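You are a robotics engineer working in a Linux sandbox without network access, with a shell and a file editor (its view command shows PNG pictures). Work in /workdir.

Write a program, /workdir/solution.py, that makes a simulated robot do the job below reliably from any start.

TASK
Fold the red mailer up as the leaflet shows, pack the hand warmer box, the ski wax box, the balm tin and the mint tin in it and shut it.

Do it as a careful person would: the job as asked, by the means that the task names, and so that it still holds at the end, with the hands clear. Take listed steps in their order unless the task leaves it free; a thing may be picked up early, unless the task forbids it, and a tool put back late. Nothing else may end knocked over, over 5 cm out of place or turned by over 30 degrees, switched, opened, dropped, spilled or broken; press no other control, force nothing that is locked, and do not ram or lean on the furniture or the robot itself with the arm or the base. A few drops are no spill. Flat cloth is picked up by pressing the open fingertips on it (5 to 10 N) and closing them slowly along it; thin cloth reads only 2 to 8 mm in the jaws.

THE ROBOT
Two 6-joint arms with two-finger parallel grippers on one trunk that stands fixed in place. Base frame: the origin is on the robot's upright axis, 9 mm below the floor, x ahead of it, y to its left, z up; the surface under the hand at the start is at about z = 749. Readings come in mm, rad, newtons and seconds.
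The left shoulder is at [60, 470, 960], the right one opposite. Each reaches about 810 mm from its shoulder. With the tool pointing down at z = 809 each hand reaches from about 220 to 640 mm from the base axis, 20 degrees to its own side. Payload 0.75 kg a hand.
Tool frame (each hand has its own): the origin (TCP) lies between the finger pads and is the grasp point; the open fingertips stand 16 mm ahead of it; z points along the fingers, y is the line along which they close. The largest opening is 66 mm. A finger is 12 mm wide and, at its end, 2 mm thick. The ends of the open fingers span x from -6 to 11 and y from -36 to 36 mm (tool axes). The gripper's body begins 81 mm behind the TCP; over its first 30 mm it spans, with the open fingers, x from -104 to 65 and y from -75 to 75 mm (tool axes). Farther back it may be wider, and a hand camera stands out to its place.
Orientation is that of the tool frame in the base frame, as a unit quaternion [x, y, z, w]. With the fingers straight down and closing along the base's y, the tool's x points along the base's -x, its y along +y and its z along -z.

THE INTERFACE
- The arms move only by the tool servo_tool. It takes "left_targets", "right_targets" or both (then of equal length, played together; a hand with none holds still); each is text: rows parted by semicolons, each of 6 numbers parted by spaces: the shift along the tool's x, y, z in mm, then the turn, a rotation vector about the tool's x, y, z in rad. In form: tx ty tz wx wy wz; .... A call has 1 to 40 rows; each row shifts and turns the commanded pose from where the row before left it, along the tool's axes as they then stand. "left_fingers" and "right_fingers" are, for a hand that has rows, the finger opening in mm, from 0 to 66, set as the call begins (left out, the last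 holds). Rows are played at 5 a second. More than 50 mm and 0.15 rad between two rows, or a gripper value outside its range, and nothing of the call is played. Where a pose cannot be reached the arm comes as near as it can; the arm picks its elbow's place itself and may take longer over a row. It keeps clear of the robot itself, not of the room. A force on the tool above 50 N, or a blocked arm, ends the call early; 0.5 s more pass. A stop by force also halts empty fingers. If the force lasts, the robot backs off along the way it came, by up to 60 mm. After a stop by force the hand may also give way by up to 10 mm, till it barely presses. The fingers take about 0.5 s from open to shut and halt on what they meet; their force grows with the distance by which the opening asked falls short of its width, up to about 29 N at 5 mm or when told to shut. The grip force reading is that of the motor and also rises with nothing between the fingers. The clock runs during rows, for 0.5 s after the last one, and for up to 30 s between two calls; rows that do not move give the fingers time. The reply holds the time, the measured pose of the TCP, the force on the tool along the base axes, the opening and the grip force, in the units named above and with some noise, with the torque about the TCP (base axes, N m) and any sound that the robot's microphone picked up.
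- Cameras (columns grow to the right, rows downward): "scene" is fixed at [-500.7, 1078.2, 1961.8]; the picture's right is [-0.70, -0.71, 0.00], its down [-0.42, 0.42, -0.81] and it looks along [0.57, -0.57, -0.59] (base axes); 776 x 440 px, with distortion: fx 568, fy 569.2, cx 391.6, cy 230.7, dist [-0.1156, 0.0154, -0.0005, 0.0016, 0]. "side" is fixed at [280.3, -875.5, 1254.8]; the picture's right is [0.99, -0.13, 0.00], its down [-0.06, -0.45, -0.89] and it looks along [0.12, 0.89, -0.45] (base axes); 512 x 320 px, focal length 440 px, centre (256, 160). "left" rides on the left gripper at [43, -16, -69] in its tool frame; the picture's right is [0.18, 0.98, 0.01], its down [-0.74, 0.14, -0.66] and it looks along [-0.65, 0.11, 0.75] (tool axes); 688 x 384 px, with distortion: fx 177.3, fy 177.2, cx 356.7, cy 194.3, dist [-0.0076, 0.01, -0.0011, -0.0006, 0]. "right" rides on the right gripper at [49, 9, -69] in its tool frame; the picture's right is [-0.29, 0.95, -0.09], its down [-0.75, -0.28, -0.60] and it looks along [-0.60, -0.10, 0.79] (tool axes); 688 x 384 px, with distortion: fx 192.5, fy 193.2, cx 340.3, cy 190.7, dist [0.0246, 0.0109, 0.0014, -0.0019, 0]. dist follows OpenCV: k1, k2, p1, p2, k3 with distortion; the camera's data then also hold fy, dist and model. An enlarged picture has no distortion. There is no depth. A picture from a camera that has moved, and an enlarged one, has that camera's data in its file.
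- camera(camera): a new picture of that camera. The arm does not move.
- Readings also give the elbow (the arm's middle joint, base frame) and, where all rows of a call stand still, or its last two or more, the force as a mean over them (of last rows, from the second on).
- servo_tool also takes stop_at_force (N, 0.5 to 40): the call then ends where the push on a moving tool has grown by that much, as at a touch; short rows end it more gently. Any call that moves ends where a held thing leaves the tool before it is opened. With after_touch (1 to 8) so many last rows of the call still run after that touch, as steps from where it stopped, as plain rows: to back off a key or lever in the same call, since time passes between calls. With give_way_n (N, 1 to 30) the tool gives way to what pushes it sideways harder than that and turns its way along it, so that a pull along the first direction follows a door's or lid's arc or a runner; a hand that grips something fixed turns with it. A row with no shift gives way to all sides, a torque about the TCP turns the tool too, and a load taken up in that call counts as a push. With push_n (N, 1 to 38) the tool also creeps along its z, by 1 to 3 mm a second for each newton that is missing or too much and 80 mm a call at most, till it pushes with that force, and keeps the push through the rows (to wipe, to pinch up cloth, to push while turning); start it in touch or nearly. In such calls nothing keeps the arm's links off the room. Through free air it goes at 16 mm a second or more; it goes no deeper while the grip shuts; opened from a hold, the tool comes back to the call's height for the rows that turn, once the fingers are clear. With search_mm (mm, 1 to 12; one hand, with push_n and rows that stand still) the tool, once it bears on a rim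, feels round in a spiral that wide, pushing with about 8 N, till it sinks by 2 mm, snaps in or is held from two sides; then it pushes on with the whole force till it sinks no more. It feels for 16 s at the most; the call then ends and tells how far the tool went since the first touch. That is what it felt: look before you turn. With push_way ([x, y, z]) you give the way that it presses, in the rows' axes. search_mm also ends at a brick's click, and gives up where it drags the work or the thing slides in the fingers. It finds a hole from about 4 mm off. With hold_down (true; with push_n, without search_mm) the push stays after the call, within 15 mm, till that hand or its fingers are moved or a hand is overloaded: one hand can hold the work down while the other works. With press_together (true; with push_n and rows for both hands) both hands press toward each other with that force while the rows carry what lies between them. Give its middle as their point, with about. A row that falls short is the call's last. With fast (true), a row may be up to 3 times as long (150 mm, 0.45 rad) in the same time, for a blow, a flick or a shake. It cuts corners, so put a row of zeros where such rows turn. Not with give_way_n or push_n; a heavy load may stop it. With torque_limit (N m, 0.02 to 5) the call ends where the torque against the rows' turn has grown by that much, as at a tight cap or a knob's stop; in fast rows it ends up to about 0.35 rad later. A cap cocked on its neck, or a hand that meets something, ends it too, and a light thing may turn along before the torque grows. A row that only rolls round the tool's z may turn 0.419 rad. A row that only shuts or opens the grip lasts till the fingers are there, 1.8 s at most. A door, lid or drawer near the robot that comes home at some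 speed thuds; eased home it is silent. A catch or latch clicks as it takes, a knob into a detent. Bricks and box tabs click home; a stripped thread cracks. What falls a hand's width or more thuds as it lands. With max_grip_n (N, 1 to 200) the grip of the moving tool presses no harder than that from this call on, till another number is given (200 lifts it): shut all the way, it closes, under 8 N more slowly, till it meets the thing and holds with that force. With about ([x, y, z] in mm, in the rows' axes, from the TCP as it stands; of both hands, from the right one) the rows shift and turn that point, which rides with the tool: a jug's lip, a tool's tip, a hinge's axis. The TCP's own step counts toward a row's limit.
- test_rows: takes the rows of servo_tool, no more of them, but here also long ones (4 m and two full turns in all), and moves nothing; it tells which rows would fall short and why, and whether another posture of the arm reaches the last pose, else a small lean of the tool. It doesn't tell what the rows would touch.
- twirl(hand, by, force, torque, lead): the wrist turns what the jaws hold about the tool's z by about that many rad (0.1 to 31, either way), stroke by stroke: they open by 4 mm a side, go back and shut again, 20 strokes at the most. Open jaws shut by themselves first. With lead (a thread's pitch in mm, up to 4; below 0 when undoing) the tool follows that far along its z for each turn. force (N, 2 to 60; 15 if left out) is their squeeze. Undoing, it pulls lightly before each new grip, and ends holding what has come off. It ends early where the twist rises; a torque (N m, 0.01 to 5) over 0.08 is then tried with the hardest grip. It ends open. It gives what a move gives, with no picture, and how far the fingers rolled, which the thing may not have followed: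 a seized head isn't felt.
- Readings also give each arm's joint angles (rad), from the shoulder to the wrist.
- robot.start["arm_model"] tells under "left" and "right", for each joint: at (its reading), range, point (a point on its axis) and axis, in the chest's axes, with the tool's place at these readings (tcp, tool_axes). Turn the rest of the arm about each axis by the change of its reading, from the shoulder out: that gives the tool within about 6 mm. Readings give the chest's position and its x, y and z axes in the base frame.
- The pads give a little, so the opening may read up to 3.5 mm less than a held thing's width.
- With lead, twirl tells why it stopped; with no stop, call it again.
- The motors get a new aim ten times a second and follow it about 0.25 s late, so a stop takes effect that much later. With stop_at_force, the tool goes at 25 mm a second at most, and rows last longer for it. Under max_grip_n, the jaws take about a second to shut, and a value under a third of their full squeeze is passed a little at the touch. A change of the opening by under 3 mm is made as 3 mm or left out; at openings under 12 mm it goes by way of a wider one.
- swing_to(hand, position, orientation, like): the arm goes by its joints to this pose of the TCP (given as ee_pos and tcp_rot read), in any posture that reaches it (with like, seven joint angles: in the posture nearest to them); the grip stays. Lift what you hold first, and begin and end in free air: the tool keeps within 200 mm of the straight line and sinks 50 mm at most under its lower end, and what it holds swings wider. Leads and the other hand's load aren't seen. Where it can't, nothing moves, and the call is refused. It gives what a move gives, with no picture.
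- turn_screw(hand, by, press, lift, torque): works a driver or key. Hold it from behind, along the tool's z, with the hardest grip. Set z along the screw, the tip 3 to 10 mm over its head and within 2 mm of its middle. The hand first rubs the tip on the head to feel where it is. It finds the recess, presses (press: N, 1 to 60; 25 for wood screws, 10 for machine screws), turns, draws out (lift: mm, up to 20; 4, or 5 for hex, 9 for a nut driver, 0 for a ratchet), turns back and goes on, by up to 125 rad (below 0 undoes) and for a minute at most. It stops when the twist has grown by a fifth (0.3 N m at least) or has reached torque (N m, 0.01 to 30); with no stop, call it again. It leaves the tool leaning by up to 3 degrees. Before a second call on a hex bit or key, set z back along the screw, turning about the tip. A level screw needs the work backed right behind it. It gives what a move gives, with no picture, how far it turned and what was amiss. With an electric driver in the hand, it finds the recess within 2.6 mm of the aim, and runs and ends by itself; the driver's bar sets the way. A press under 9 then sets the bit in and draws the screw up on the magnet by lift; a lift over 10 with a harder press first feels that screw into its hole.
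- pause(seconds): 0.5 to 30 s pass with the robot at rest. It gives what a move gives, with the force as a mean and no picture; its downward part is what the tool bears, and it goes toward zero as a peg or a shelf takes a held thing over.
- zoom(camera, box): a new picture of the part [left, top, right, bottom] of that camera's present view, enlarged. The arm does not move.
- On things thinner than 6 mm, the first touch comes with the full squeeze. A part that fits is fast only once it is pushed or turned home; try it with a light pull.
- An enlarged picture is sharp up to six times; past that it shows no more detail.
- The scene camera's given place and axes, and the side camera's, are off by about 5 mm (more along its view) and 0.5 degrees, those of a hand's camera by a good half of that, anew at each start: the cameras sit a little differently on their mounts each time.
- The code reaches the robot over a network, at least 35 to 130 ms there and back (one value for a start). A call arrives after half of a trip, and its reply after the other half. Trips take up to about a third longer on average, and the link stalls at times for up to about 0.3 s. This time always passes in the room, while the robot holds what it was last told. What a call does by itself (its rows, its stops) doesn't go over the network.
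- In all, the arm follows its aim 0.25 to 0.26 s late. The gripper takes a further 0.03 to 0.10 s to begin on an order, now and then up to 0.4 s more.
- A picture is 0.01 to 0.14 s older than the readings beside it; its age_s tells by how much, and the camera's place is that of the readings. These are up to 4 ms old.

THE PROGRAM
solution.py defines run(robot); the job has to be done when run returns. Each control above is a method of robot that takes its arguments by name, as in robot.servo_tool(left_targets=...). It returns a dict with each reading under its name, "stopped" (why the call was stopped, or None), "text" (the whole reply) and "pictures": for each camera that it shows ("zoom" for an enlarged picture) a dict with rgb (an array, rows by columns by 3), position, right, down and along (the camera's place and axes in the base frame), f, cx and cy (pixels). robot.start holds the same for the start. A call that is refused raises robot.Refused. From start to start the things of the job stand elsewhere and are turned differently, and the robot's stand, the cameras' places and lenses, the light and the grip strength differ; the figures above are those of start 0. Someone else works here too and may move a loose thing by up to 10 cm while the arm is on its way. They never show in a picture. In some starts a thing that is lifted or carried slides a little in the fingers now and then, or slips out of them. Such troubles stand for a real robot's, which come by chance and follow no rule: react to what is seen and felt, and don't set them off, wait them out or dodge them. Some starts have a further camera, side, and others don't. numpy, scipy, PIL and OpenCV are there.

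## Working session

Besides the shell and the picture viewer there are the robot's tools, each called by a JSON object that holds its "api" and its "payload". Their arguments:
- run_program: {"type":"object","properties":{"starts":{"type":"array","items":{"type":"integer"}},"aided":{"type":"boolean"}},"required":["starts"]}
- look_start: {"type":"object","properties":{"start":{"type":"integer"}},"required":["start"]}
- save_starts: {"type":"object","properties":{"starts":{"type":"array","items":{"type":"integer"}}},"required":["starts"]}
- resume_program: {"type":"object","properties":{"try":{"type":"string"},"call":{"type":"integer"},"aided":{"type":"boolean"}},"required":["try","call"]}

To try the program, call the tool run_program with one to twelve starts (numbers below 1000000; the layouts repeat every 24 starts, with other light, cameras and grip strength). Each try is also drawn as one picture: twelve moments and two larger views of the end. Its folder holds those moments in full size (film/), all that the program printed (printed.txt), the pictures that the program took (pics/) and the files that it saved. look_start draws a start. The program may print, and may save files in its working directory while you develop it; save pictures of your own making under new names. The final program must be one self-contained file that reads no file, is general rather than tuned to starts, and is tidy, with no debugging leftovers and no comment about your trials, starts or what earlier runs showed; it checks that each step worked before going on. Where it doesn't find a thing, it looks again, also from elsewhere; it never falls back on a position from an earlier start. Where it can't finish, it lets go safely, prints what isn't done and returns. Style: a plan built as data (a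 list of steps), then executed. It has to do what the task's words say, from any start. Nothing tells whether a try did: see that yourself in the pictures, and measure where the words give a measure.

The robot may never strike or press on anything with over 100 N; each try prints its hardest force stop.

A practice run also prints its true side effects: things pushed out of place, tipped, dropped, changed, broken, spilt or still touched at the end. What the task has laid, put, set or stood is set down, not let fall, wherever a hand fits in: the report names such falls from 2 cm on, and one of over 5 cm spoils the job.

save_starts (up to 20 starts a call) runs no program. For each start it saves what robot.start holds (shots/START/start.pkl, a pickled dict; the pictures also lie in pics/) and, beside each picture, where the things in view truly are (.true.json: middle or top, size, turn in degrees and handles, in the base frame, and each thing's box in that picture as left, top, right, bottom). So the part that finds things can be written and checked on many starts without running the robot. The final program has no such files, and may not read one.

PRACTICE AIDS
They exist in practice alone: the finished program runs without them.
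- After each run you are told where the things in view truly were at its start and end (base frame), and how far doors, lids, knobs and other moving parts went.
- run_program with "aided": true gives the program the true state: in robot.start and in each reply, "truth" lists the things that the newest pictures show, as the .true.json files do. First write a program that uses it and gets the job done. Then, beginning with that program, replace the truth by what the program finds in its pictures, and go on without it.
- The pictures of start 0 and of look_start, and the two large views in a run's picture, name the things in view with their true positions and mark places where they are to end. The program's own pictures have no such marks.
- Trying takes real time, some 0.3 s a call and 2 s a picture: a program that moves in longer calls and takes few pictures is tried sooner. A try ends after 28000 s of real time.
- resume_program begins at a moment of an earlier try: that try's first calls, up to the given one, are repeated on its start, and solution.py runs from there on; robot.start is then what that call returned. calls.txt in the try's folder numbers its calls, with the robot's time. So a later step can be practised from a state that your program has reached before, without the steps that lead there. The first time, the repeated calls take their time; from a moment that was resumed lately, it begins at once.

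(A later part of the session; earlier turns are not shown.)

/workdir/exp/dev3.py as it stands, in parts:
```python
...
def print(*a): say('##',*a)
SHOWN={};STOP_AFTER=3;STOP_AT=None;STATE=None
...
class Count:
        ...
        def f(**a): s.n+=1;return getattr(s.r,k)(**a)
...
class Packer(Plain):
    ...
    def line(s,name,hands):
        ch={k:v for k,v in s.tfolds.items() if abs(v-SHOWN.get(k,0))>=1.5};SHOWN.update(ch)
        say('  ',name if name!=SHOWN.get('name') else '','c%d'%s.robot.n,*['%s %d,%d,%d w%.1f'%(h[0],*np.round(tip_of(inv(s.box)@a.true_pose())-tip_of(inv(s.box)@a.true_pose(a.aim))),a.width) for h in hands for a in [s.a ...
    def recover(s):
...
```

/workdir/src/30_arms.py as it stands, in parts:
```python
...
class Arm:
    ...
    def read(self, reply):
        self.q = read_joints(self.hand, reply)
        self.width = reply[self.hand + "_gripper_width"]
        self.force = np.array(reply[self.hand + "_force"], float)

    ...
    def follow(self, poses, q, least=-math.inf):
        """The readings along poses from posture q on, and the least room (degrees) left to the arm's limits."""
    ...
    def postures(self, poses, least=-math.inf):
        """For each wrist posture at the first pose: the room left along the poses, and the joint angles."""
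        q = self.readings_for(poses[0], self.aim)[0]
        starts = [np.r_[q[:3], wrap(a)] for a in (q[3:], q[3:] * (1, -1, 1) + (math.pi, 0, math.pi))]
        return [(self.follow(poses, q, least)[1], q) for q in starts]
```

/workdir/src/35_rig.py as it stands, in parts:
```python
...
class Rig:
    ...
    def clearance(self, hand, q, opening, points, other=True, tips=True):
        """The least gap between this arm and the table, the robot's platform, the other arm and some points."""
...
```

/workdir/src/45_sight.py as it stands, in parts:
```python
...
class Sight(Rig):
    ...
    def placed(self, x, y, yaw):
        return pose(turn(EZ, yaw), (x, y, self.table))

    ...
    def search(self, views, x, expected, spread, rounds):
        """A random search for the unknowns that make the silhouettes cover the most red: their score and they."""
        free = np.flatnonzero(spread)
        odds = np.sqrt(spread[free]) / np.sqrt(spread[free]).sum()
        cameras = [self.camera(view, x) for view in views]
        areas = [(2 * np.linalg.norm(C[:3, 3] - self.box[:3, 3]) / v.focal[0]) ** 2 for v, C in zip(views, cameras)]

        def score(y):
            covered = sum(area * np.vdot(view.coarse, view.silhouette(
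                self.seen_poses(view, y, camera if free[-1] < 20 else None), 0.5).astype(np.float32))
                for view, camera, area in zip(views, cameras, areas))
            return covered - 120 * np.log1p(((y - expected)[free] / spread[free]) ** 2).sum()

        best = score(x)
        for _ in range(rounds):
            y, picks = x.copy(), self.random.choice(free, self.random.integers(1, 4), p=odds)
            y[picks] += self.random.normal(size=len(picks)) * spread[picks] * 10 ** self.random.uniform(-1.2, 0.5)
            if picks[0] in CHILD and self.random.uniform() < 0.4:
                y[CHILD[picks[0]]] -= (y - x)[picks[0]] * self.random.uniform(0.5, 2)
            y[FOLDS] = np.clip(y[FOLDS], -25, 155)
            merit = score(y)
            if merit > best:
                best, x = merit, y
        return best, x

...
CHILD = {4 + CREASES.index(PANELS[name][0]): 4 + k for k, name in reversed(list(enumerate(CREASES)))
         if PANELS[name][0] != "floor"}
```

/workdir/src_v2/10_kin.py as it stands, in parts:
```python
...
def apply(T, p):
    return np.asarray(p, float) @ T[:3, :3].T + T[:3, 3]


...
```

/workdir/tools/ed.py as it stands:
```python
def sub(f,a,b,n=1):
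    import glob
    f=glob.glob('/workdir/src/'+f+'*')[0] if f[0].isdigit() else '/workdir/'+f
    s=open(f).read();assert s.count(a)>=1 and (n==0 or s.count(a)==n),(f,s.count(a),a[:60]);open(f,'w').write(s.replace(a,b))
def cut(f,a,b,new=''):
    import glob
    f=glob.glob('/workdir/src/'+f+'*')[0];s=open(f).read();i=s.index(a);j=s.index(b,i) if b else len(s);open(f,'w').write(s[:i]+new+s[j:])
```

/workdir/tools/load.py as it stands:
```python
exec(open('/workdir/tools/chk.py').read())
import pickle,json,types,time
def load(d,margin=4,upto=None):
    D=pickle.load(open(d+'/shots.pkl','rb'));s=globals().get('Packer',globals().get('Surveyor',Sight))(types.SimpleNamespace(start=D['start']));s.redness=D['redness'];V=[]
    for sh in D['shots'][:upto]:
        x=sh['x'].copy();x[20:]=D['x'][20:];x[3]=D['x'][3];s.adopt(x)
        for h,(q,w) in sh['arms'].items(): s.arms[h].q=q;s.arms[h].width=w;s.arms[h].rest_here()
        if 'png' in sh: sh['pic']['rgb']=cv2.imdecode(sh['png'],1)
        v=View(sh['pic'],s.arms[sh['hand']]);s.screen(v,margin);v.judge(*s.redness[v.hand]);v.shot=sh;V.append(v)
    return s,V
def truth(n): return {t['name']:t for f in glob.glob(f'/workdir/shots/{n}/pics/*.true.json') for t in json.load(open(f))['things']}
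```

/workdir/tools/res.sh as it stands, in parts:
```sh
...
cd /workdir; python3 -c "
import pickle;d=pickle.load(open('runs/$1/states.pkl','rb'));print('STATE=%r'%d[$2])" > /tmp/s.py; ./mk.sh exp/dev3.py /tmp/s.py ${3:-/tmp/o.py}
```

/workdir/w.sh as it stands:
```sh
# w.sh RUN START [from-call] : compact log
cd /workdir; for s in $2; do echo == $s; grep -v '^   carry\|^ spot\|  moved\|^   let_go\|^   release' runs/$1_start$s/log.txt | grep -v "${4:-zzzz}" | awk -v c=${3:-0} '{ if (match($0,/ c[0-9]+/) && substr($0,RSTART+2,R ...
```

{"api": "run_program", "payload": {"starts": [3,8,14,16], "aided": true}}

```text
start 3: the program ran to its end; ended at 1207 s after 670 calls; force stops 0; side effects: none; picture: runs/062_start3/film.png
truly, at the start (base frame, mm): red mailer middle [483.0, 46.0, 751.0], turned 85.0 degrees; hand warmer box middle [420.0, -251.0, 758.0], turned 152.0 degrees; red mailer inside top [479.0, 47.0, 753.0], turned 85.0 degrees; ski wax box middle [417.0, 305.0, 758.0], turned 141.0 degrees; balm tin middle [361.0, 265.0, 759.0], turned -19.0 degrees; mint tin middle [317.0, -225.0, 758.0], turned -15.0 degrees; red mailer right back ear middle [415.0, 166.0, 751.0], turned to 0.0 degrees (shut 90.0, open 0.0); red mailer right lid wing middle [334.0, 164.0, 751.0], turned to 0.0 degrees (shut 90.0, open 0.0); red mailer right outer wall middle [494.0, 168.0, 751.0], turned to -0.0 degrees (shut 90.0, open 0.0); red mailer right wall top middle [498.0, 200.0, 751.0], turned to -0.0 degrees (shut 90.0, open 0.0); red mailer back wall middle [403.0, 54.0, 751.0], turned to -0.0 degrees (shut 90.0, open 0.0); red mailer lid middle [324.0, 61.0, 751.0], turned to -0.0 degrees (shut 90.0, open 0.0); red mailer right inner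 wall middle [500.0, 232.0, 751.0], turned to -0.0 degrees (shut 90.0, open 0.0); red mailer tuck flap middle [249.0, 68.0, 751.0], turned to -0.0 degrees (shut 90.0, open 0.0); red mailer left lid wing middle [314.0, -41.0, 751.0], turned to 0.0 degrees (shut 90.0, open 0.0); red mailer left back ear middle [394.0, -58.0, 751.0], turned to 0.0 degrees (shut 90.0, open 0.0)
truly, at the end (base frame, mm): red mailer middle [398.0, -28.0, 751.0], turned -100.0 degrees; hand warmer box middle [397.0, -411.0, 758.0], turned -1.0 degrees; red mailer inside top [402.0, -29.0, 753.0], turned -100.0 degrees; ski wax box middle [439.0, 413.0, 758.0], turned 180.0 degrees; balm tin middle [540.0, 414.0, 759.0], turned -2.0 degrees; mint tin middle [298.0, -409.0, 758.0], turned 0.0 degrees; red mailer front wall middle [347.0, -19.0, 780.0], turned to 89.3 degrees (shut 90.0, open 0.0); red mailer tuck flap middle [447.0, -37.0, 934.0], turned to 0.1 degrees (shut 90.0, open 0.0); red mailer left front ear middle [385.0, 67.0, 779.0], turned to 87.0 degrees (shut 90.0, open 0.0); red mailer lid middle [448.0, -37.0, 859.0], turned to 0.4 degrees (shut 90.0, open 0.0); red mailer left lid wing middle [466.0, 65.0, 860.0], turned to 1.3 degrees (shut 90.0, open 0.0); red mailer right lid wing middle [429.0, -138.0, 860.0], turned to 0.7 degrees (shut 90.0, open 0.0); red mailer right front ear middle [353.0, -111.0, 779.0], turned to 89.4 degrees (shut 90.0, open 0.0); red mailer right wall top middle [382.0, -117.0, 809.0], turned to 93.0 degrees (shut 90.0, open 0.0); red mailer right inner wall middle [382.0, -113.0, 781.0], turned to 86.3 degrees (shut 90.0, open 0.0); red mailer left back ear middle [444.0, 60.0, 779.0], turned to 78.4 degrees (shut 90.0, open 0.0)
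truly, parts that move: red mailer right back ear turns from 90 (shut) to 0 (open) degrees: 0 at the start, -0.4 to 132.1 on the way, 89.4 at the end; red mailer right lid wing turns from 90 (shut) to 0 (open) degrees: 0 at the start, 0 to 0.8 on the way, 0.7 at the end; red mailer right outer wall turns from 90 (shut) to 0 (open) degrees: -0 at the start, -0 to 90.5 on the way, 89.5 at the end; red mailer right wall top turns from 90 (shut) to 0 (open) degrees: -0 at the start, -0 to 100.8 on the way, 93 at the end; red mailer back wall turns from 90 (shut) to 0 (open) degrees: -0 at the start, -0.1 to 136 on the way, 90.3 at the end; red mailer lid turns from 90 (shut) to 0 (open) degrees: -0 at the start, -0.1 to 0.8 on the way, 0.4 at the end; red mailer right inner wall turns from 90 (shut) to 0 (open) degrees: -0 at the start, -0 to 110.3 on the way, 86.3 at the end; red mailer tuck flap turns from 90 (shut) to 0 (open) degrees: -0 at the start, -0 to 0.1 on the way, 0.1 at the end

start 8: the program ran to its end; ended at 461 s after 291 calls; force stops 0; side effects: none; picture: runs/062_start8/film.png
truly, at the start (base frame, mm): red mailer middle [418.0, 45.0, 733.0], turned 154.0 degrees; hand warmer box middle [248.0, 269.0, 741.0], turned -88.0 degrees; red mailer inside top [416.0, 42.0, 735.0], turned 154.0 degrees; ski wax box middle [503.0, -327.0, 741.0], turned 179.0 degrees; balm tin middle [425.0, 207.0, 741.0], turned -140.0 degrees; mint tin middle [333.0, -374.0, 740.0], turned -142.0 degrees; red mailer tuck flap middle [314.0, -165.0, 733.0], turned to -0.0 degrees (shut 90.0, open 0.0); red mailer right front ear middle [352.0, 166.0, 733.0], turned to -0.0 degrees (shut 90.0, open 0.0); red mailer left lid wing middle [439.0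, -144.0, 733.0], turned to 0.0 degrees (shut 90.0, open 0.0); red mailer lid middle [347.0, -98.0, 733.0], turned to -0.0 degrees (shut 90.0, open 0.0); red mailer front wall middle [454.0, 117.0, 733.0], turned to 0.0 degrees (shut 90.0, open 0.0); red mailer right outer wall middle [308.0, 100.0, 733.0], turned to -0.0 degrees (shut 90.0, open 0.0); red mailer right wall top middle [279.0, 114.0, 733.0], turned to -0.0 degrees (shut 90.0, open 0.0); red mailer right inner wall middle [251.0, 128.0, 733.0], turned to -0.0 degrees (shut 90.0, open 0.0); red mailer left back ear middle [484.0, -75.0, 733.0], turned to 0.0 degrees (shut 90.0, open 0.0); red mailer back wall middle [382.0, -27.0, 733.0], turned to -0.0 degrees (shut 90.0, open 0.0)
truly, at the end (base frame, mm): red mailer middle [431.0, 39.0, 733.0], turned 156.0 degrees; hand warmer box middle [361.0, 410.0, 741.0], turned 0.0 degrees; red mailer inside top [429.0, 36.0, 735.0], turned 156.0 degrees; ski wax box middle [441.0, -410.0, 741.0], turned 180.0 degrees; balm tin middle [265.0, 411.0, 741.0], turned -48.0 degrees; mint tin middle [333.0, -374.0, 740.0], turned -142.0 degrees; leaflet middle [614.0, 323.0, 864.0], turned -67.0 degrees; red mailer tuck flap middle [336.0, -175.0, 733.0], turned to 0.0 degrees (shut 90.0, open 0.0); red mailer right front ear middle [360.0, 157.0, 733.0], turned to 0.2 degrees (shut 90.0, open 0.0); red mailer left lid wing middle [460.0, -148.0, 733.0], turned to 0.0 degrees (shut 90.0, open 0.0); red mailer right inner wall middle [261.0, 115.0, 734.0], turned to 0.0 degrees (shut 90.0, open 0.0); red mailer lid middle [366.0, -106.0, 733.0], turned to 0.0 degrees (shut 90.0, open 0.0); red mailer right wall top middle [289.0, 102.0, 733.0], turned to 0.0 degrees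 (shut 90.0, open 0.0); red mailer right outer wall middle [319.0, 89.0, 733.0], turned to 0.3 degrees (shut 90.0, open 0.0); red mailer front wall middle [463.0, 113.0, 733.0], turned to 0.1 degrees (shut 90.0, open 0.0); red mailer right lid wing middle [272.0, -65.0, 733.0], turned to 0.0 degrees (shut 90.0, open 0.0)
truly, parts that move: red mailer tuck flap turns from 90 (shut) to 0 (open) degrees: -0 at the start, -0 to -0 on the way, 0 at the end; red mailer right front ear turns from 90 (shut) to 0 (open) degrees: -0 at the start, -0 to 0.2 on the way, 0.2 at the end; red mailer left lid wing turns from 90 (shut) to 0 (open) degrees: 0 at the start, 0 to 0 on the way, 0 at the end; red mailer lid turns from 90 (shut) to 0 (open) degrees: -0 at the start, -0 to -0 on the way, 0 at the end; red mailer front wall turns from 90 (shut) to 0 (open) degrees: 0 at the start, 0 to 0.4 on the way, 0.1 at the end; red mailer right outer wall turns from 90 (shut) to 0 (open) degrees: -0 at the start, -0 to 0.3 on the way, 0.3 at the end; red mailer right wall top turns from 90 (shut) to 0 (open) degrees: -0 at the start, -0 to -0 on the way, 0 at the end; red mailer right inner wall turns from 90 (shut) to 0 (open) degrees: -0 at the start, -0 to -0 on the way, 0 at the end

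start 14: the program ran to its end; ended at 1755 s after 958 calls; force stops 0; side effects: none; picture: runs/062_start14/film.png
truly, at the start (base frame, mm): red mailer middle [357.0, 6.0, 735.0], turned -93.0 degrees; hand warmer box middle [453.0, -316.0, 741.0], turned -24.0 degrees; red mailer inside top [361.0, 6.0, 736.0], turned -93.0 degrees; ski wax box middle [340.0, -300.0, 742.0], turned 87.0 degrees; balm tin middle [326.0, 293.0, 742.0], turned -116.0 degrees; mint tin middle [445.0, 304.0, 742.0], turned -64.0 degrees; red mailer left wall top middle [364.0, 161.0, 735.0], turned to -0.0 degrees (shut 90.0, open 0.0); red mailer left outer wall middle [363.0, 128.0, 735.0], turned to -0.0 degrees (shut 90.0, open 0.0); red mailer left inner wall middle [366.0, 192.0, 735.0], turned to -0.0 degrees (shut 90.0, open 0.0); red mailer left back ear middle [441.0, 115.0, 735.0], turned to 0.0 degrees (shut 90.0, open 0.0); red mailer left front ear middle [283.0, 122.0, 735.0], turned to -0.0 degrees (shut 90.0, open 0.0); red mailer left lid wing middle [521.0, 102.0, 735.0], turned to 0.0 degrees (shut 90.0, open 0.0); red mailer back wall middle [438.0, 2.0, 735.0], turned to -0.0 degrees (shut 90.0, open 0.0); red mailer front wall middle [277.0, 10.0, 735.0], turned to 0.0 degrees (shut 90.0, open 0.0); red mailer lid middle [516.0, -1.0, 735.0], turned to -0.0 degrees (shut 90.0, open 0.0); red mailer right front ear middle [273.0, -103.0, 735.0], turned to -0.0 degrees (shut 90.0, open 0.0)
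truly, at the end (base frame, mm): red mailer middle [377.0, -81.0, 735.0], turned -102.0 degrees; hand warmer box middle [393.0, -55.0, 744.0], turned -12.0 degrees; red mailer inside top [381.0, -82.0, 736.0], turned -102.0 degrees; ski wax box middle [378.0, -118.0, 745.0], turned 168.0 degrees; balm tin middle [389.0, -50.0, 761.0], turned -147.0 degrees; mint tin middle [377.0, -115.0, 763.0], turned -11.0 degrees; red mailer tuck flap middle [385.0, -83.0, 898.0], turned to 61.1 degrees (shut 90.0, open 0.0); red mailer lid middle [418.0, -90.0, 842.0], turned to 11.4 degrees (shut 90.0, open 0.0); red mailer right lid wing middle [381.0, -176.0, 838.0], turned to 62.6 degrees (shut 90.0, open 0.0); red mailer left lid wing middle [421.0, 5.0, 839.0], turned to 56.6 degrees (shut 90.0, open 0.0); red mailer right wall top middle [357.0, -169.0, 793.0], turned to 92.9 degrees (shut 90.0, open 0.0); red mailer back wall middle [427.0, -92.0, 764.0], turned to 89.6 degrees (shut 90.0, open 0.0); red mailer left wall top middle [396.0, 7.0, 793.0], turned to 92.6 degrees (shut 90.0, open 0.0); red mailer right back ear middle [386.0, -175.0, 762.0], turned to 89.4 degrees (shut 90.0, open 0.0); red mailer right inner wall middle [358.0, -166.0, 764.0], turned to 86.4 degrees (shut 90.0, open 0.0); red mailer right outer wall middle [357.0, -173.0, 764.0], turned to 89.5 degrees (shut 90.0, open 0.0)
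truly, parts that move: red mailer left wall top turns from 90 (shut) to 0 (open) degrees: -0 at the start, -0.2 to 101.5 on the way, 92.6 at the end; red mailer left outer wall turns from 90 (shut) to 0 (open) degrees: -0 at the start, -1.2 to 90.4 on the way, 89.5 at the end; red mailer left inner wall turns from 90 (shut) to 0 (open) degrees: -0 at the start, -0.1 to 104.8 on the way, 86.7 at the end; red mailer left back ear turns from 90 (shut) to 0 (open) degrees: 0 at the start, 0 to 130.4 on the way, 89.4 at the end; red mailer left front ear turns from 90 (shut) to 0 (open) degrees: -0 at the start, -17.6 to 147.2 on the way, 89.4 at the end; red mailer left lid wing turns from 90 (shut) to 0 (open) degrees: 0 at the start, 0 to 111.9 on the way, 56.6 at the end; red mailer back wall turns from 90 (shut) to 0 (open) degrees: -0 at the start, -0.3 to 136 on the way, 89.6 at the end; red mailer front wall turns from 90 (shut) to 0 (open) degrees: 0 at the start, 0 to 144.6 on the way, 89.9 at the end

start 16: the program ran to its end; ended at 398 s after 253 calls; force stops 0; side effects: none; picture: runs/062_start16/film.png
truly, at the start (base frame, mm): red mailer middle [315.0, -32.0, 733.0], turned -66.0 degrees; hand warmer box middle [335.0, 385.0, 740.0], turned -29.0 degrees; red mailer inside top [319.0, -31.0, 735.0], turned -66.0 degrees; ski wax box middle [444.0, -364.0, 741.0], turned -51.0 degrees; balm tin middle [597.0, -126.0, 740.0], turned -103.0 degrees; mint tin middle [362.0, 194.0, 740.0], turned 164.0 degrees; red mailer right outer wall middle [365.0, -144.0, 733.0], turned to -0.0 degrees (shut 90.0, open 0.0); red mailer right front ear middle [289.0, -167.0, 733.0], turned to -0.0 degrees (shut 90.0, open 0.0); red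 mailer right wall top middle [379.0, -173.0, 733.0], turned to -0.0 degrees (shut 90.0, open 0.0); red mailer right back ear middle [433.0, -102.0, 733.0], turned to 0.0 degrees (shut 90.0, open 0.0); red mailer front wall middle [242.0, -65.0, 733.0], turned to 0.0 degrees (shut 90.0, open 0.0); red mailer right inner wall middle [392.0, -202.0, 733.0], turned to -0.0 degrees (shut 90.0, open 0.0); red mailer back wall middle [389.0, 1.0, 733.0], turned to -0.0 degrees (shut 90.0, open 0.0); red mailer right lid wing middle [503.0, -61.0, 733.0], turned to 0.0 degrees (shut 90.0, open 0.0); red mailer lid middle [461.0, 33.0, 733.0], turned to -0.0 degrees (shut 90.0, open 0.0); red mailer left outer wall middle [265.0, 80.0, 733.0], turned to -0.0 degrees (shut 90.0, open 0.0)
truly, at the end (base frame, mm): red mailer middle [423.0, -161.0, 733.0], turned -94.0 degrees; hand warmer box middle [335.0, 385.0, 740.0], turned -29.0 degrees; red mailer inside top [427.0, -161.0, 735.0], turned -94.0 degrees; ski wax box middle [394.0, -415.0, 741.0], turned 0.0 degrees; balm tin middle [494.0, -415.0, 740.0], turned -123.0 degrees; mint tin middle [459.0, 406.0, 740.0], turned 179.0 degrees; red mailer front wall middle [344.0, -156.0, 740.0], turned to 13.7 degrees (shut 90.0, open 0.0); red mailer right front ear middle [337.0, -268.0, 739.0], turned to 0.0 degrees (shut 90.0, open 0.0); red mailer right outer wall middle [415.0, -283.0, 734.0], turned to 0.3 degrees (shut 90.0, open 0.0); red mailer left front ear middle [352.0, -44.0, 739.0], turned to -0.0 degrees (shut 90.0, open 0.0); red mailer right wall top middle [413.0, -316.0, 734.0], turned to -0.0 degrees (shut 90.0, open 0.0); red mailer back wall middle [503.0, -166.0, 734.0], turned to -0.7 degrees (shut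 90.0, open 0.0); red mailer right inner wall middle [411.0, -347.0, 734.0], turned to -0.0 degrees (shut 90.0, open 0.0); red mailer left outer wall middle [431.0, -39.0, 734.0], turned to 0.2 degrees (shut 90.0, open 0.0); red mailer right back ear middle [494.0, -276.0, 743.0], turned to 24.5 degrees (shut 90.0, open 0.0); red mailer left wall top middle [433.0, -7.0, 734.0], turned to 0.1 degrees (shut 90.0, open 0.0)
truly, parts that move: red mailer right outer wall turns from 90 (shut) to 0 (open) degrees: -0 at the start, -0 to 0.5 on the way, 0.3 at the end; red mailer right front ear turns from 90 (shut) to 0 (open) degrees: -0 at the start, -0 to -0 on the way, 0 at the end; red mailer right wall top turns from 90 (shut) to 0 (open) degrees: -0 at the start, -0 to -0 on the way, -0 at the end; red mailer right back ear turns from 90 (shut) to 0 (open) degrees: 0 at the start, 0 to 52.8 on the way, 24.5 at the end; red mailer front wall turns from 90 (shut) to 0 (open) degrees: 0 at the start, 0 to 45.2 on the way, 13.7 at the end; red mailer right inner wall turns from 90 (shut) to 0 (open) degrees: -0 at the start, -0 to -0 on the way, -0 at the end; red mailer back wall turns from 90 (shut) to 0 (open) degrees: -0 at the start, -0.9 to 0.1 on the way, -0.7 at the end; red mailer right lid wing turns from 90 (shut) to 0 (open) degrees: 0 at the start, 0 to 0.2 on the way, 0.1 at the end
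```

```bash
cd /workdir
for s in 3 16; do echo == $s; grep '^#' runs/062_start$s/log.txt | tail -9 | cut -c1-210; done; echo == 14; grep '^#' runs/062_start14/log.txt | cut -c1-150 | sed 's/ v[0-9]*:/ n/'; ./w.sh 062 8 | grep -v glance | sed -n '6,22p'; ./w.sh 062 16 | grep -v glance | grep -A7 ' crank c' | tail -9
```

```text
== 3
## While trying to raise the left side wall and roll it in: the mailer has no place where the arms have room.
## at [('<lambda>', 1834), ('roll_side', 1675), ('crease_strip', 1599), ('arrange', 1502)] c649
# recover c657 t1176 v99:2 cpu1 (398 -29 -100) d0,1,0 fe+=155/89
## While trying to raise the left side wall and roll it in: the mailer has no place where the arms have room.
## at [('<lambda>', 1834), ('roll_side', 1675), ('crease_strip', 1599), ('arrange', 1502)] c657
# recover c670 t1206 v101:3 cpu4 (397 -29 -100) d0,1,0 fe+=155/89 fe-=83/87
## While trying to raise the left side wall and roll it in: the mailer has no place where the arms have room.
## at [('<lambda>', 1834), ('roll_side', 1675), ('crease_strip', 1599), ('arrange', 1502)] c670
## stop
== 16
## While trying to fold the front wall up: the fingers missed the card.
## at [('raise_front', 1539), ('fold', 1379), ('pinch', 1363)] c218
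# recover c230 t365 v47:2 cpu1 (424 -159 -92) d1,0,0 
## While trying to fold the front wall up: the fingers missed the card.
## at [('raise_front', 1539), ('fold', 1379), ('pinch', 1363)] c237
# recover c246 t387 v50:2 cpu1 (425 -156 -94) d-1,0,0 
## While trying to fold the front wall up: the fingers missed the card.
## at [('raise_front', 1539), ('fold', 1379), ('pinch', 1363)] c253
## stop
== 14
# cal [3.7 0.3 0.5]
## While trying to clear the middle of the table: the fingers missed the balm tin.
## at [('clear_table', 1701), ('park', 1305), ('carry', 1277)] c162
# recover c175 t266 n2 cpu1 (360 6 -93) d0,0,0 
# crank c215 t334 n2 cpu1 (362 7 -93) d0,-1,0 F=17
# crank c235 t379 n2 cpu1 (363 2 -92) d-1,0,-1 be-=23
# shift c254 t412 n2 cpu1 (378 -72 -115) d0,-1,0 be-=26
# shift c273 t438 n2 cpu1 (426 -138 -132) d2,-1,0 F=23
# raise_front c297 t486 n2 cpu1 (426 -138 -132) d2,-1,0 F=86 fe+=-5 fe-=-5
# crank c315 t517 n2 cpu1 (428 -138 -131) d2,0,-1 be+=24
# shift c334 t548 n2 cpu1 (377 -86 -108) d1,0,-1 F=86
# raise_back c357 t593 n2 cpu1 (382 -81 -110) d1,-1,0 B=49 be+=8
# shift c376 t628 n2 cpu1 (395 -26 -95) d0,0,-1 F=85
# raise_back c403 t682 n3 cpu4 (386 -34 -90) d1,-1,0 B=77 be+=8 be-=11
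# fold_ears c434 t752 n2 cpu1 (386 -35 -89) d0,-1,-1 B=73 fe-=89 be-=82/77
# fold_ears c462 t819 n2 cpu1 (387 -36 -90) d1,-1,0 B=72 fe+=96/87 be+=78
# shift c479 t841 n2 cpu1 (405 -19 -78) d1,-1,0 F=86 fe+=96/87
# crease_strip c516 t910 n3 cpu4 (402 -20 -78) d0,-1,0 o+=29 t+=58 fe+=96/87
# roll_strip c570 t1014 n4 cpu7 (401 -21 -77) d0,-1,-1 F=93/88 B=90 o+=90 i+=90/85 fe+=85/89 fe-=75/87 be-=80
# shift c590 t1050 n2 cpu1 (392 -20 -102) d2,0,0 F=92 i+=90/85 fe-=76/87
# crease_strip c624 t1111 n2 cpu1 (393 -20 -101) d2,0,0 i+=90/85 o-=31 t-=57 fe-=75/87
# roll_strip c674 t1205 n3 cpu4 (388 -21 -101) d1,-2,0 F=90 B=88 fe+=80/89 be+=90 o-=90 i-=90/87
# pack c702 t1258 n3 cpu3 (384 -19 -101) d1,-1,0 fe+=80/89
# pack c730 t1312 n3 cpu3 (386 -19 -101) d1,1,0 fe+=75/89
# pack c758 t1366 n3 cpu4 (385 -20 -101) d2,0,0 fe+=76/89
# pack c800 t1451 n6 cpu15 (386 -20 -101) d1,0,0 fe+=67/89
# fold_flaps c858 t1575 n6 cpu16 (390 -21 -100) d1,1,0 tuck=64 fe+=62/89 w+=58 w-=58
# shift c871 t1603 n0 cpu1 (431 -97 -111) d1,0,-1 F=90
## While trying to shut the lid: the left hand finds no place to look from.
## at [('shut', 1771), ('arrange', 1501), ('shift', 1463), ('look', 1924), ('look', 1008), ('visit', 879)] c871
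# recover c902 t1656 n6 cpu16 (435 -98 -112) d1,1,0 tuck=49 fe+=89
# shut c958 t1755 n5 cpu11 (381 -82 -102) d1,0,0 lid=14 tuck=60 w+=64 w-=58
## While trying to shut the lid: there is no way to shift the mailer.
## at [('shut', 1771), ('arrange', 1501), ('shift', 1473)] c958
## stop
 c131 r 2,2,-1 w47.6 
 c132 r 0,0,-1 w47.6 
 c139 l 0,1,0 w65.9 
 c140 l 0,0,-1 w55.0 
 c141 l 1,0,-1 w55.0 
 c142 l 1,0,0 w53.4 
 c143 l 1,0,0 w60.5 
 c144 l 1,0,0 w60.5 
 c151 l 0,0,0 w63.2 
 c152 l 1,-1,-1 w46.0 
 c153 l 0,-1,1 w46.0 
 c154 l -2,-1,1 w46.0 
 c155 l -1,-1,-1 w53.0 
 c156 l 1,1,-1 w53.0 
 crank c161 l -1,1,2 w65.9 
 c162 l -2,-1,2 w65.9 
 c163 l -2,-1,2 w65.9 
 c185 r 0,1,0 w65.9 
# crank c193 t309 v41:2 cpu1 (318 -28 -65) d-1,0,0 be+=24
 pinch c198 r 1,0,-1 w26.0 
 c199 r 0,-2,-1 w1.9 be+=49
 lead_on c200 r 0,-1,0 w1.9 d-127,-109,27 
 c202 r 0,0,0 w25.8 d-126,-110,27 be+=25
# shift c210 t336 v44:2 cpu1 (423 -158 -92) d-1,0,0 be+=25
 pinch c217 r -2,0,2 w25.2 tilt11 F=10
 c218 r -1,0,1 w0.0 F=14
```

```bash
cd /workdir && python3 - <<'E'
import sys;sys.path.insert(0,'tools')
from ed import *
sub('exp/dev3.py',"name if name!=SHOWN.get('name') else ''","name[:5]")
sub('45','if picks[0] in CHILD and self.random.uniform() < 0.4:','if CHILD.get(picks[0]) in free and self.random.uniform() < 0.4:')
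sub('w.sh',"let_go\\|^   release","let_g\\|^   relea\\|glance")
E
grep -A400 ' crank c161' runs/062_start8/log.txt | grep -v glance | sed -n '1,26p' | sed 's/  */ /g'; echo; grep -A8 ' crank c' runs/062_start16/log.txt | head -8| sed 's/  */ /g';  grep -A8 ' crank c' runs/062_start14/log.txt | head -8| sed 's/  */ /g'; grep -A8 ' crank c' runs/062_start3/log.txt | sed -n '10,30p'| sed 's/  */ /g'
```

```text
 crank c161 l -1,1,2 w65.9 
 c162 l -2,-1,2 w65.9 
 c163 l -2,-1,2 w65.9 
 c164 l -2,-1,2 w63.6 
 c165 l 0,1,0 w57.7 
 c166 l -2,0,2 w65.5 
 c167 l 0,1,-1 w65.5 
# crank c175 t263 v38:2 cpu1 (419 44 154) d0,0,0 F=-0
 c180 l -1,1,0 w65.5 
 c181 l -2,0,2 w65.5 
 c182 l -1,1,1 w65.9 
 c183 l -1,1,1 w63.2 
 c184 l 1,2,0 w56.9 
 c185 l 0,-1,2 w65.9 
 c186 l 0,0,0 w65.9 
# crank c194 t296 v41:2 cpu1 (419 46 154) d0,0,1 F=-1
 c198 l -1,0,1 w65.9 
 c199 l -1,0,1 w65.9 
 c200 l -2,1,1 w65.9 
 c201 l -2,1,1 w62.8 
 c202 l 1,2,0 w56.6 
 c203 l -2,1,2 w65.9 
 c204 l -1,-1,0 w65.9 
# crank c212 t326 v44:2 cpu1 (420 44 155) d1,1,0 F=-1
 c216 l 1,1,1 w65.9 
 c217 l 0,0,1 w65.9 

 crank c161 r 0,0,0 w65.9 
 c162 r -1,0,0 w65.9 
 c163 r 0,0,0 w65.7 
 c164 r 0,1,-1 w63.6 
 c165 r 0,-1,-1 w59.2 F=45
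 c166 r -1,0,1 w65.7 F=18
 c167 r 1,0,-1 w65.9 
# crank c175 t274 v38:2 cpu1 (318 -29 -65) d0,0,0 F=17
 crank c201 r -1,0,-1 w65.8 
 c202 r -1,-1,2 w65.5 
 c203 r -1,-1,1 w65.8 
 c204 r -1,-1,1 w63.0 
 c205 r 0,-3,0 w59.1 F=46
 c206 r -1,1,2 w66.0 F=19
 c207 r 0,0,1 w66.0 
# crank c215 t334 v44:2 cpu1 (362 7 -93) d0,-1,0 F=17
 pinch c187 l 0,1,-1 w25.7 
 c188 l -1,0,-1 w2.0 be+=49
 lead_on c189 l -1,-1,0 w2.0 d-52,30,-114 
 let_go c190 l -1,-1,0 w26.1 d-52,30,-114 be+=31
 c191 l 1,0,-1 w26.1 d-52,30,-114 be+=25
# shift c201 t319 v42:2 cpu1 (424 57 -161) d0,1,0 be+=25
 glance v44 0.01
--
 crank c226 r 0,1,-1 w65.9 
 c227 r -1,1,0 w65.9 
 c228 r 0,1,0 w65.5 
 c229 r 0,2,0 w63.6 
 c230 r 0,0,-1 w58.9 F=46
 c231 r -1,-1,0 w65.9 F=19
 c232 r 0,1,0 w65.9 
# crank c240 t388 v48:2 cpu1 (401 -26 -93) d0,1,1 F=19
 glance v50 0.00
 pinch c245 r 0,0,-1 w26.1 
 c246 r 0,1,0 w2.0 be+=49
 lead_on c247 r 1,0,0 w2.0 d16,-47,-27 
 let_go c248 r 1,0,0 w26.1 d16,-47,-27 be+=32
```

```bash
cd /workdir && cat tools/fake.py f24.sh f2.sh; cat > tools/st.py <<'E'
"from st import *; P=state('062_start3',649)  -> offline Packer with the saved state (src as it is now)"
import glob,pickle,types,sys
exec(''.join(open(f).read()+'\n\n' for f in sorted(glob.glob('/workdir/src/*.py'))),globals())
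np.set_printoptions(precision=1,suppress=True,linewidth=200)
def state(run,call=None):
    D=pickle.load(open('/workdir/runs/%s/states.pkl'%run,'rb'));d=pickle.loads(D[max(k for k in D if call is None or k<=call)])
    st=pickle.load(open('/workdir/runs/%s/shots.pkl'%run,'rb'))['start']
    P=Packer(types.SimpleNamespace(start=st))
    for g,v in zip(P.goods,d.pop('goods')): g.__dict__.update(v)
    for h,v in d.pop('arms').items(): P.arms[h].__dict__.update(v)
    P.__dict__.update(d);P.unsure=cKDTree(P.unsure);return P
class Got(Exception): pass
def parts(P,f,*a):
    "the ways that a move hands to arrange"
    def grab(ch): raise Got(ch())
    P.arrange=grab
    try: f(*a)
    except Got as g: return g.args[0]
    finally: del P.arrange
def why(P,way,box=None):
    box=P.box if box is None else box;arm=P.arms[way.hand]
    for r,roll in enumerate(way.rolls):
        for room,q in arm.postures(box@way.dense@roll):
            if room<-25: continue
            path=arm.follow(box@way.poses@roll,q)[0]
            print(' ',way.hand,'roll',r,'room %.0f'%room,'gaps',[round(P.clearance(way.hand,at,way.opening,np.vstack([apply(box,s),P.things]),False,False)) for at,s in zip(path,way.scenes)])
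E
python3 - <<'E'
import sys;sys.path.insert(0,'tools')
from st import *
P=state('062_start3',649);print({k:round(v) for k,v in P.folds.items()})
for ways in parts(P,P.crease_strip,-1):
    for w in ways: why(P,w)
P=state('062_start14',958);print({k:round(v) for k,v in P.folds.items()})
for ways in parts(P,P.shut):
    for w in ways: why(P,w);why(P,w,P.placed(442,-74,-107))
E
```

```text
"""Kinematic stand-in for the robot: runs the plan on recorded maps. usage: fake.py START"""
exec(open('/workdir/tools/load.py').read())
import traceback
class Fake:
    class Refused(Exception): pass
    def __init__(s,p): s.q={h:p.arms[h].q for h in HANDS};s.w={h:66. for h in HANDS};s.t=0
    def reply(s,**k):
        r=dict(stopped=None,text='click')
        for h in HANDS:
            g=-SIDE[h];r[h+'_joint angles']=np.insert(s.q[h]*[g,1,1,g,1,g],2,0);r[h+'_gripper_width']=s.w[h];r[h+'_force']=[0,0,0]
        return r
    pause=reply
    def swing_to(s,hand,position,orientation,like):
        s.q[hand]=read_joints(hand,{hand+'_joint angles':like});s.t+=3;return s.reply()
    def servo_tool(s,**k):
        for h in HANDS:
            if h+'_targets' in k:
                s.q[h]=P.arms[h].aim;s.t+=.5+.2*k[h+'_targets'].count(';');s.w[h]=k.get(h+'_fingers',s.w[h])
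                if k.get('max_grip_n')==6: s.w[h]=60
                if k.get(h+'_fingers')==0:
                    f=sys._getframe()
                    while f:
                        n=f.f_code.co_name;L=f.f_locals
                        if n=='travel': break
                        w={'carry':lambda:L['good'].size[0]-1,'pinch':lambda:2,'clamp':lambda:8.5,'crease_strip':lambda:2,'shift':lambda:8.5,'seat_tab':lambda:8.5}.get(n)
                        if w: s.w[h]=w();break
                        f=f.f_back
        return s.reply()
def setup(n):
    global P
    rec=sorted(glob.glob(f'/workdir/runs/05[5-9]_start{n}')+glob.glob(f'/workdir/runs/0[6-9]?_start{n}'));T=truth(n)
    if rec: P,V=load(rec[0],upto=30);V=V[:22:2]+V[22:30];P.find_goods(V);P.map_table(V)
    else:
        P,V=load('/workdir/runs/055_start17',upto=30);m=T['red mailer'];P.box=P.placed(*m['centre'][:2],m['yaw']);P.edge=P.placed(min(240,*[T[g.name]['centre'][0]-50 for g in P.goods]),0,0);P.unsure=cKDTree([(0,0,0)])
        l=T.get('leaflet',dict(centre=(680,330),yaw=-90));foot=P.placed(*l['centre'][:2],l['yaw']+90)@pose(p=(-72,-228,0));board=block((0,),range(-10,471,16),range(0,300,18));P.stand=apply(foot,np.vstack([board+0.5*board[:,2:]*EX,block(range(0,220,10),(-10,),(3,))]))
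    for g in P.goods: t=T[g.name];g.pose=P.placed(*t['centre'][:2],t['yaw']+90);g.size=vec(*t['size'][1::-1])
    P.mind_things();P.robot=Fake(P)
    def look(h,*a): P.withdraw(OTHER[h]);P.withdraw(h)
    P.look=look;P.spot=lambda g:look('left');P.glance=lambda *a:None
    sh=P.shift;P.shift=lambda goal:(print('   shift',goal[:2,3].round(),round(heading(goal))),sh(goal))
    ar=P.arrange
    cr=P.crank;P.crank=lambda w:(print('   crank',w.note[0],w.hand),cr(w))
    fo=P.fold
    def fold(w,**k):
        if w.route: print(' leg',w.hand[0],list(w.folds),round(heading(P.box@w.route[-1])),end='')
        f=dict(P.folds);fo(w,**k)
        if w.route: P.folds.update({c:max(f[c],sprung(a)) for c,a in w.folds.items()})
    P.fold=fold
    def arrange(parts):
        try: r=ar(parts)
        except NoWay: print([why(w,P.box) for w in parts()]);raise
        m=[10*P.rate(w,P.box,-1)[0] for w in parts()];print('%s'%np.round(m),[why(w,P.box) for w in parts()] if min(m)<2 else '',end=' ');return r
    P.arrange=arrange
    return P
def why(ways,box):
    o=[]
    for w in ways:
        arm=P.arms[w.hand]
        for i,roll in enumerate(w.rolls):
            room,q=max(arm.postures(box@w.dense@roll),key=lambda a:a[0]);path=arm.follow(box@w.poses@roll,q)[0]
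            c=[P.clearance(w.hand,at,w.opening,np.vstack([apply(box,sc),P.things]),False,False) for at,sc in zip(path,w.scenes)]
            o+=['%s%d room %.0f gap %.0f@%d'%(w.hand[0],i,room,min(c),np.argmin(c))]
    return ', '.join(o)
def step(name,*a):
    t=time.time()
    try: getattr(P,name)(*a);print(name,[getattr(x,'name',x) for x in a],'ok t=%d cpu=%d'%(P.robot.t,time.time()-t))
    except Trouble as e: print(name,'FAIL',e,[(f.name,f.lineno) for f in traceback.extract_tb(e.__traceback__)][1:]);sys.exit()
if __name__=='__main__':
    setup(int(sys.argv[1]))
    step('clear_table');print([g.pose[:2,3].round() for g in P.goods])
    while not P.flattened: step('raise_front')
    if len(sys.argv)>2: sys.exit()
    if P.folds['back ear+']<12: step('raise_back')
    for b in (42,64): step('raise_back');P.folds['back']=b
    for sd in (-1,1): step('fold_ears',sd)
    for sd in (1,1,-1,-1): step('roll_side',sd)
    G=P.goods
    for a in ((G[0],-1),(G[1],1),(G[2],-1,G[0]),(G[3],1,G[1])):
        while a[0].seat is None: step('pack',*a)
    step('fold_flaps');step('shut')
cd /workdir; export OMP_NUM_THREADS=1 OPENBLAS_NUM_THREADS=1; mkdir -p /tmp/f; echo ${2:-$(seq 0 23)} | tr ' ' '\n' | xargs -P2 -I{} sh -c "timeout 400 python3 -u tools/fake.py {} $1 > /tmp/f/{}.txt 2>&1"; for n in ${2:-$(seq 0 23)}; do echo -n "$n: "; grep -v '^\[array\|^clear_table .. ok' /tmp/f/$n.txt | tr '\n' ';' | sed 's/raise_front \[\] ok//g; s/  */ /g; s/back ear/be/g' | tr -d "'[]" | cut -c1-260; done
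cd /workdir; export OMP_NUM_THREADS=1 OPENBLAS_NUM_THREADS=1; (timeout 550 python3 -u tools/fake.py $1 > /tmp/a.txt 2>&1 &  timeout 550 python3 -u tools/fake.py $2 > /tmp/b.txt 2>&1; wait); for f in a b; do tail -n 60 /tmp/$f.txt | grep -v '\^\^' | cut -c1-220 | tr '\n' ';' ; echo; done
{'front': 91, 'back': 90, 'lid': 1, 'tuck': 0, 'outer+': 90, 'top+': 90, 'inner+': 90, 'front ear+': 155, 'back ear+': 90, 'wing+': 1, 'outer-': 1, 'top-': 0, 'inner-': 0, 'front ear-': 87, 'back ear-': 80, 'wing-': 1}
  left roll 1 room 12 gaps [38, 19, 19, 44, 33, 26, 17, 2, 10, 7, 5, 4, 5, 14, 40]
  right roll 0 room 22 gaps [4, -6, -6, -6, -6, 7]
  right roll 0 room 21 gaps [4, -6, -6, -6, -6, 7]
  right roll 1 room 23 gaps [5, -6, -6, -6, -6, 7]
  right roll 1 room 22 gaps [5, -6, -6, -6, -6, 7]
{'front': 90, 'back': 89, 'lid': 14, 'tuck': 60, 'outer+': 90, 'top+': 90, 'inner+': 90, 'front ear+': 85, 'back ear+': 90, 'wing+': 64, 'outer-': 90, 'top-': 90, 'inner-': 90, 'front ear-': 90, 'back ear-': 90, 'wing-': 58}
  left roll 0 room 5 gaps [86, 92, 92, 83, 82, 81, 81, 81, 61, 43, 32, 11]
  left roll 0 room 4 gaps [90, 93, 93, 83, 81, 82, 82, 82, 62, 42, 34, 10]
  left roll 0 room 1 gaps [113, 93, 93, 92, 91, 91, 91, 91, 77, 62, 48, 33]
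  left roll 0 room 3 gaps [113, 93, 93, 92, 91, 91, 91, 91, 77, 62, 48, 33]
  right roll 0 room 30 gaps [167, 154, 134, 105, 86, 68, 57, 51, 55, 56, 48, 61, 73]
  right roll 0 room 27 gaps [202, 171, 172, 159, 140, 125, 114, 103, 112, 113, 106, 118, 127]
  right roll 0 room 41 gaps [103, 100, 98, 97, 97, 97, 93, 88, 83, 78]
  right roll 0 room 29 gaps [103, 100, 98, 97, 97, 97, 93, 88, 83, 78]
  right roll 0 room 37 gaps [103, 100, 98, 97, 97, 97, 93, 88, 83, 78]
  right roll 0 room 36 gaps [103, 100, 98, 97, 97, 97, 93, 88, 83, 78]
```

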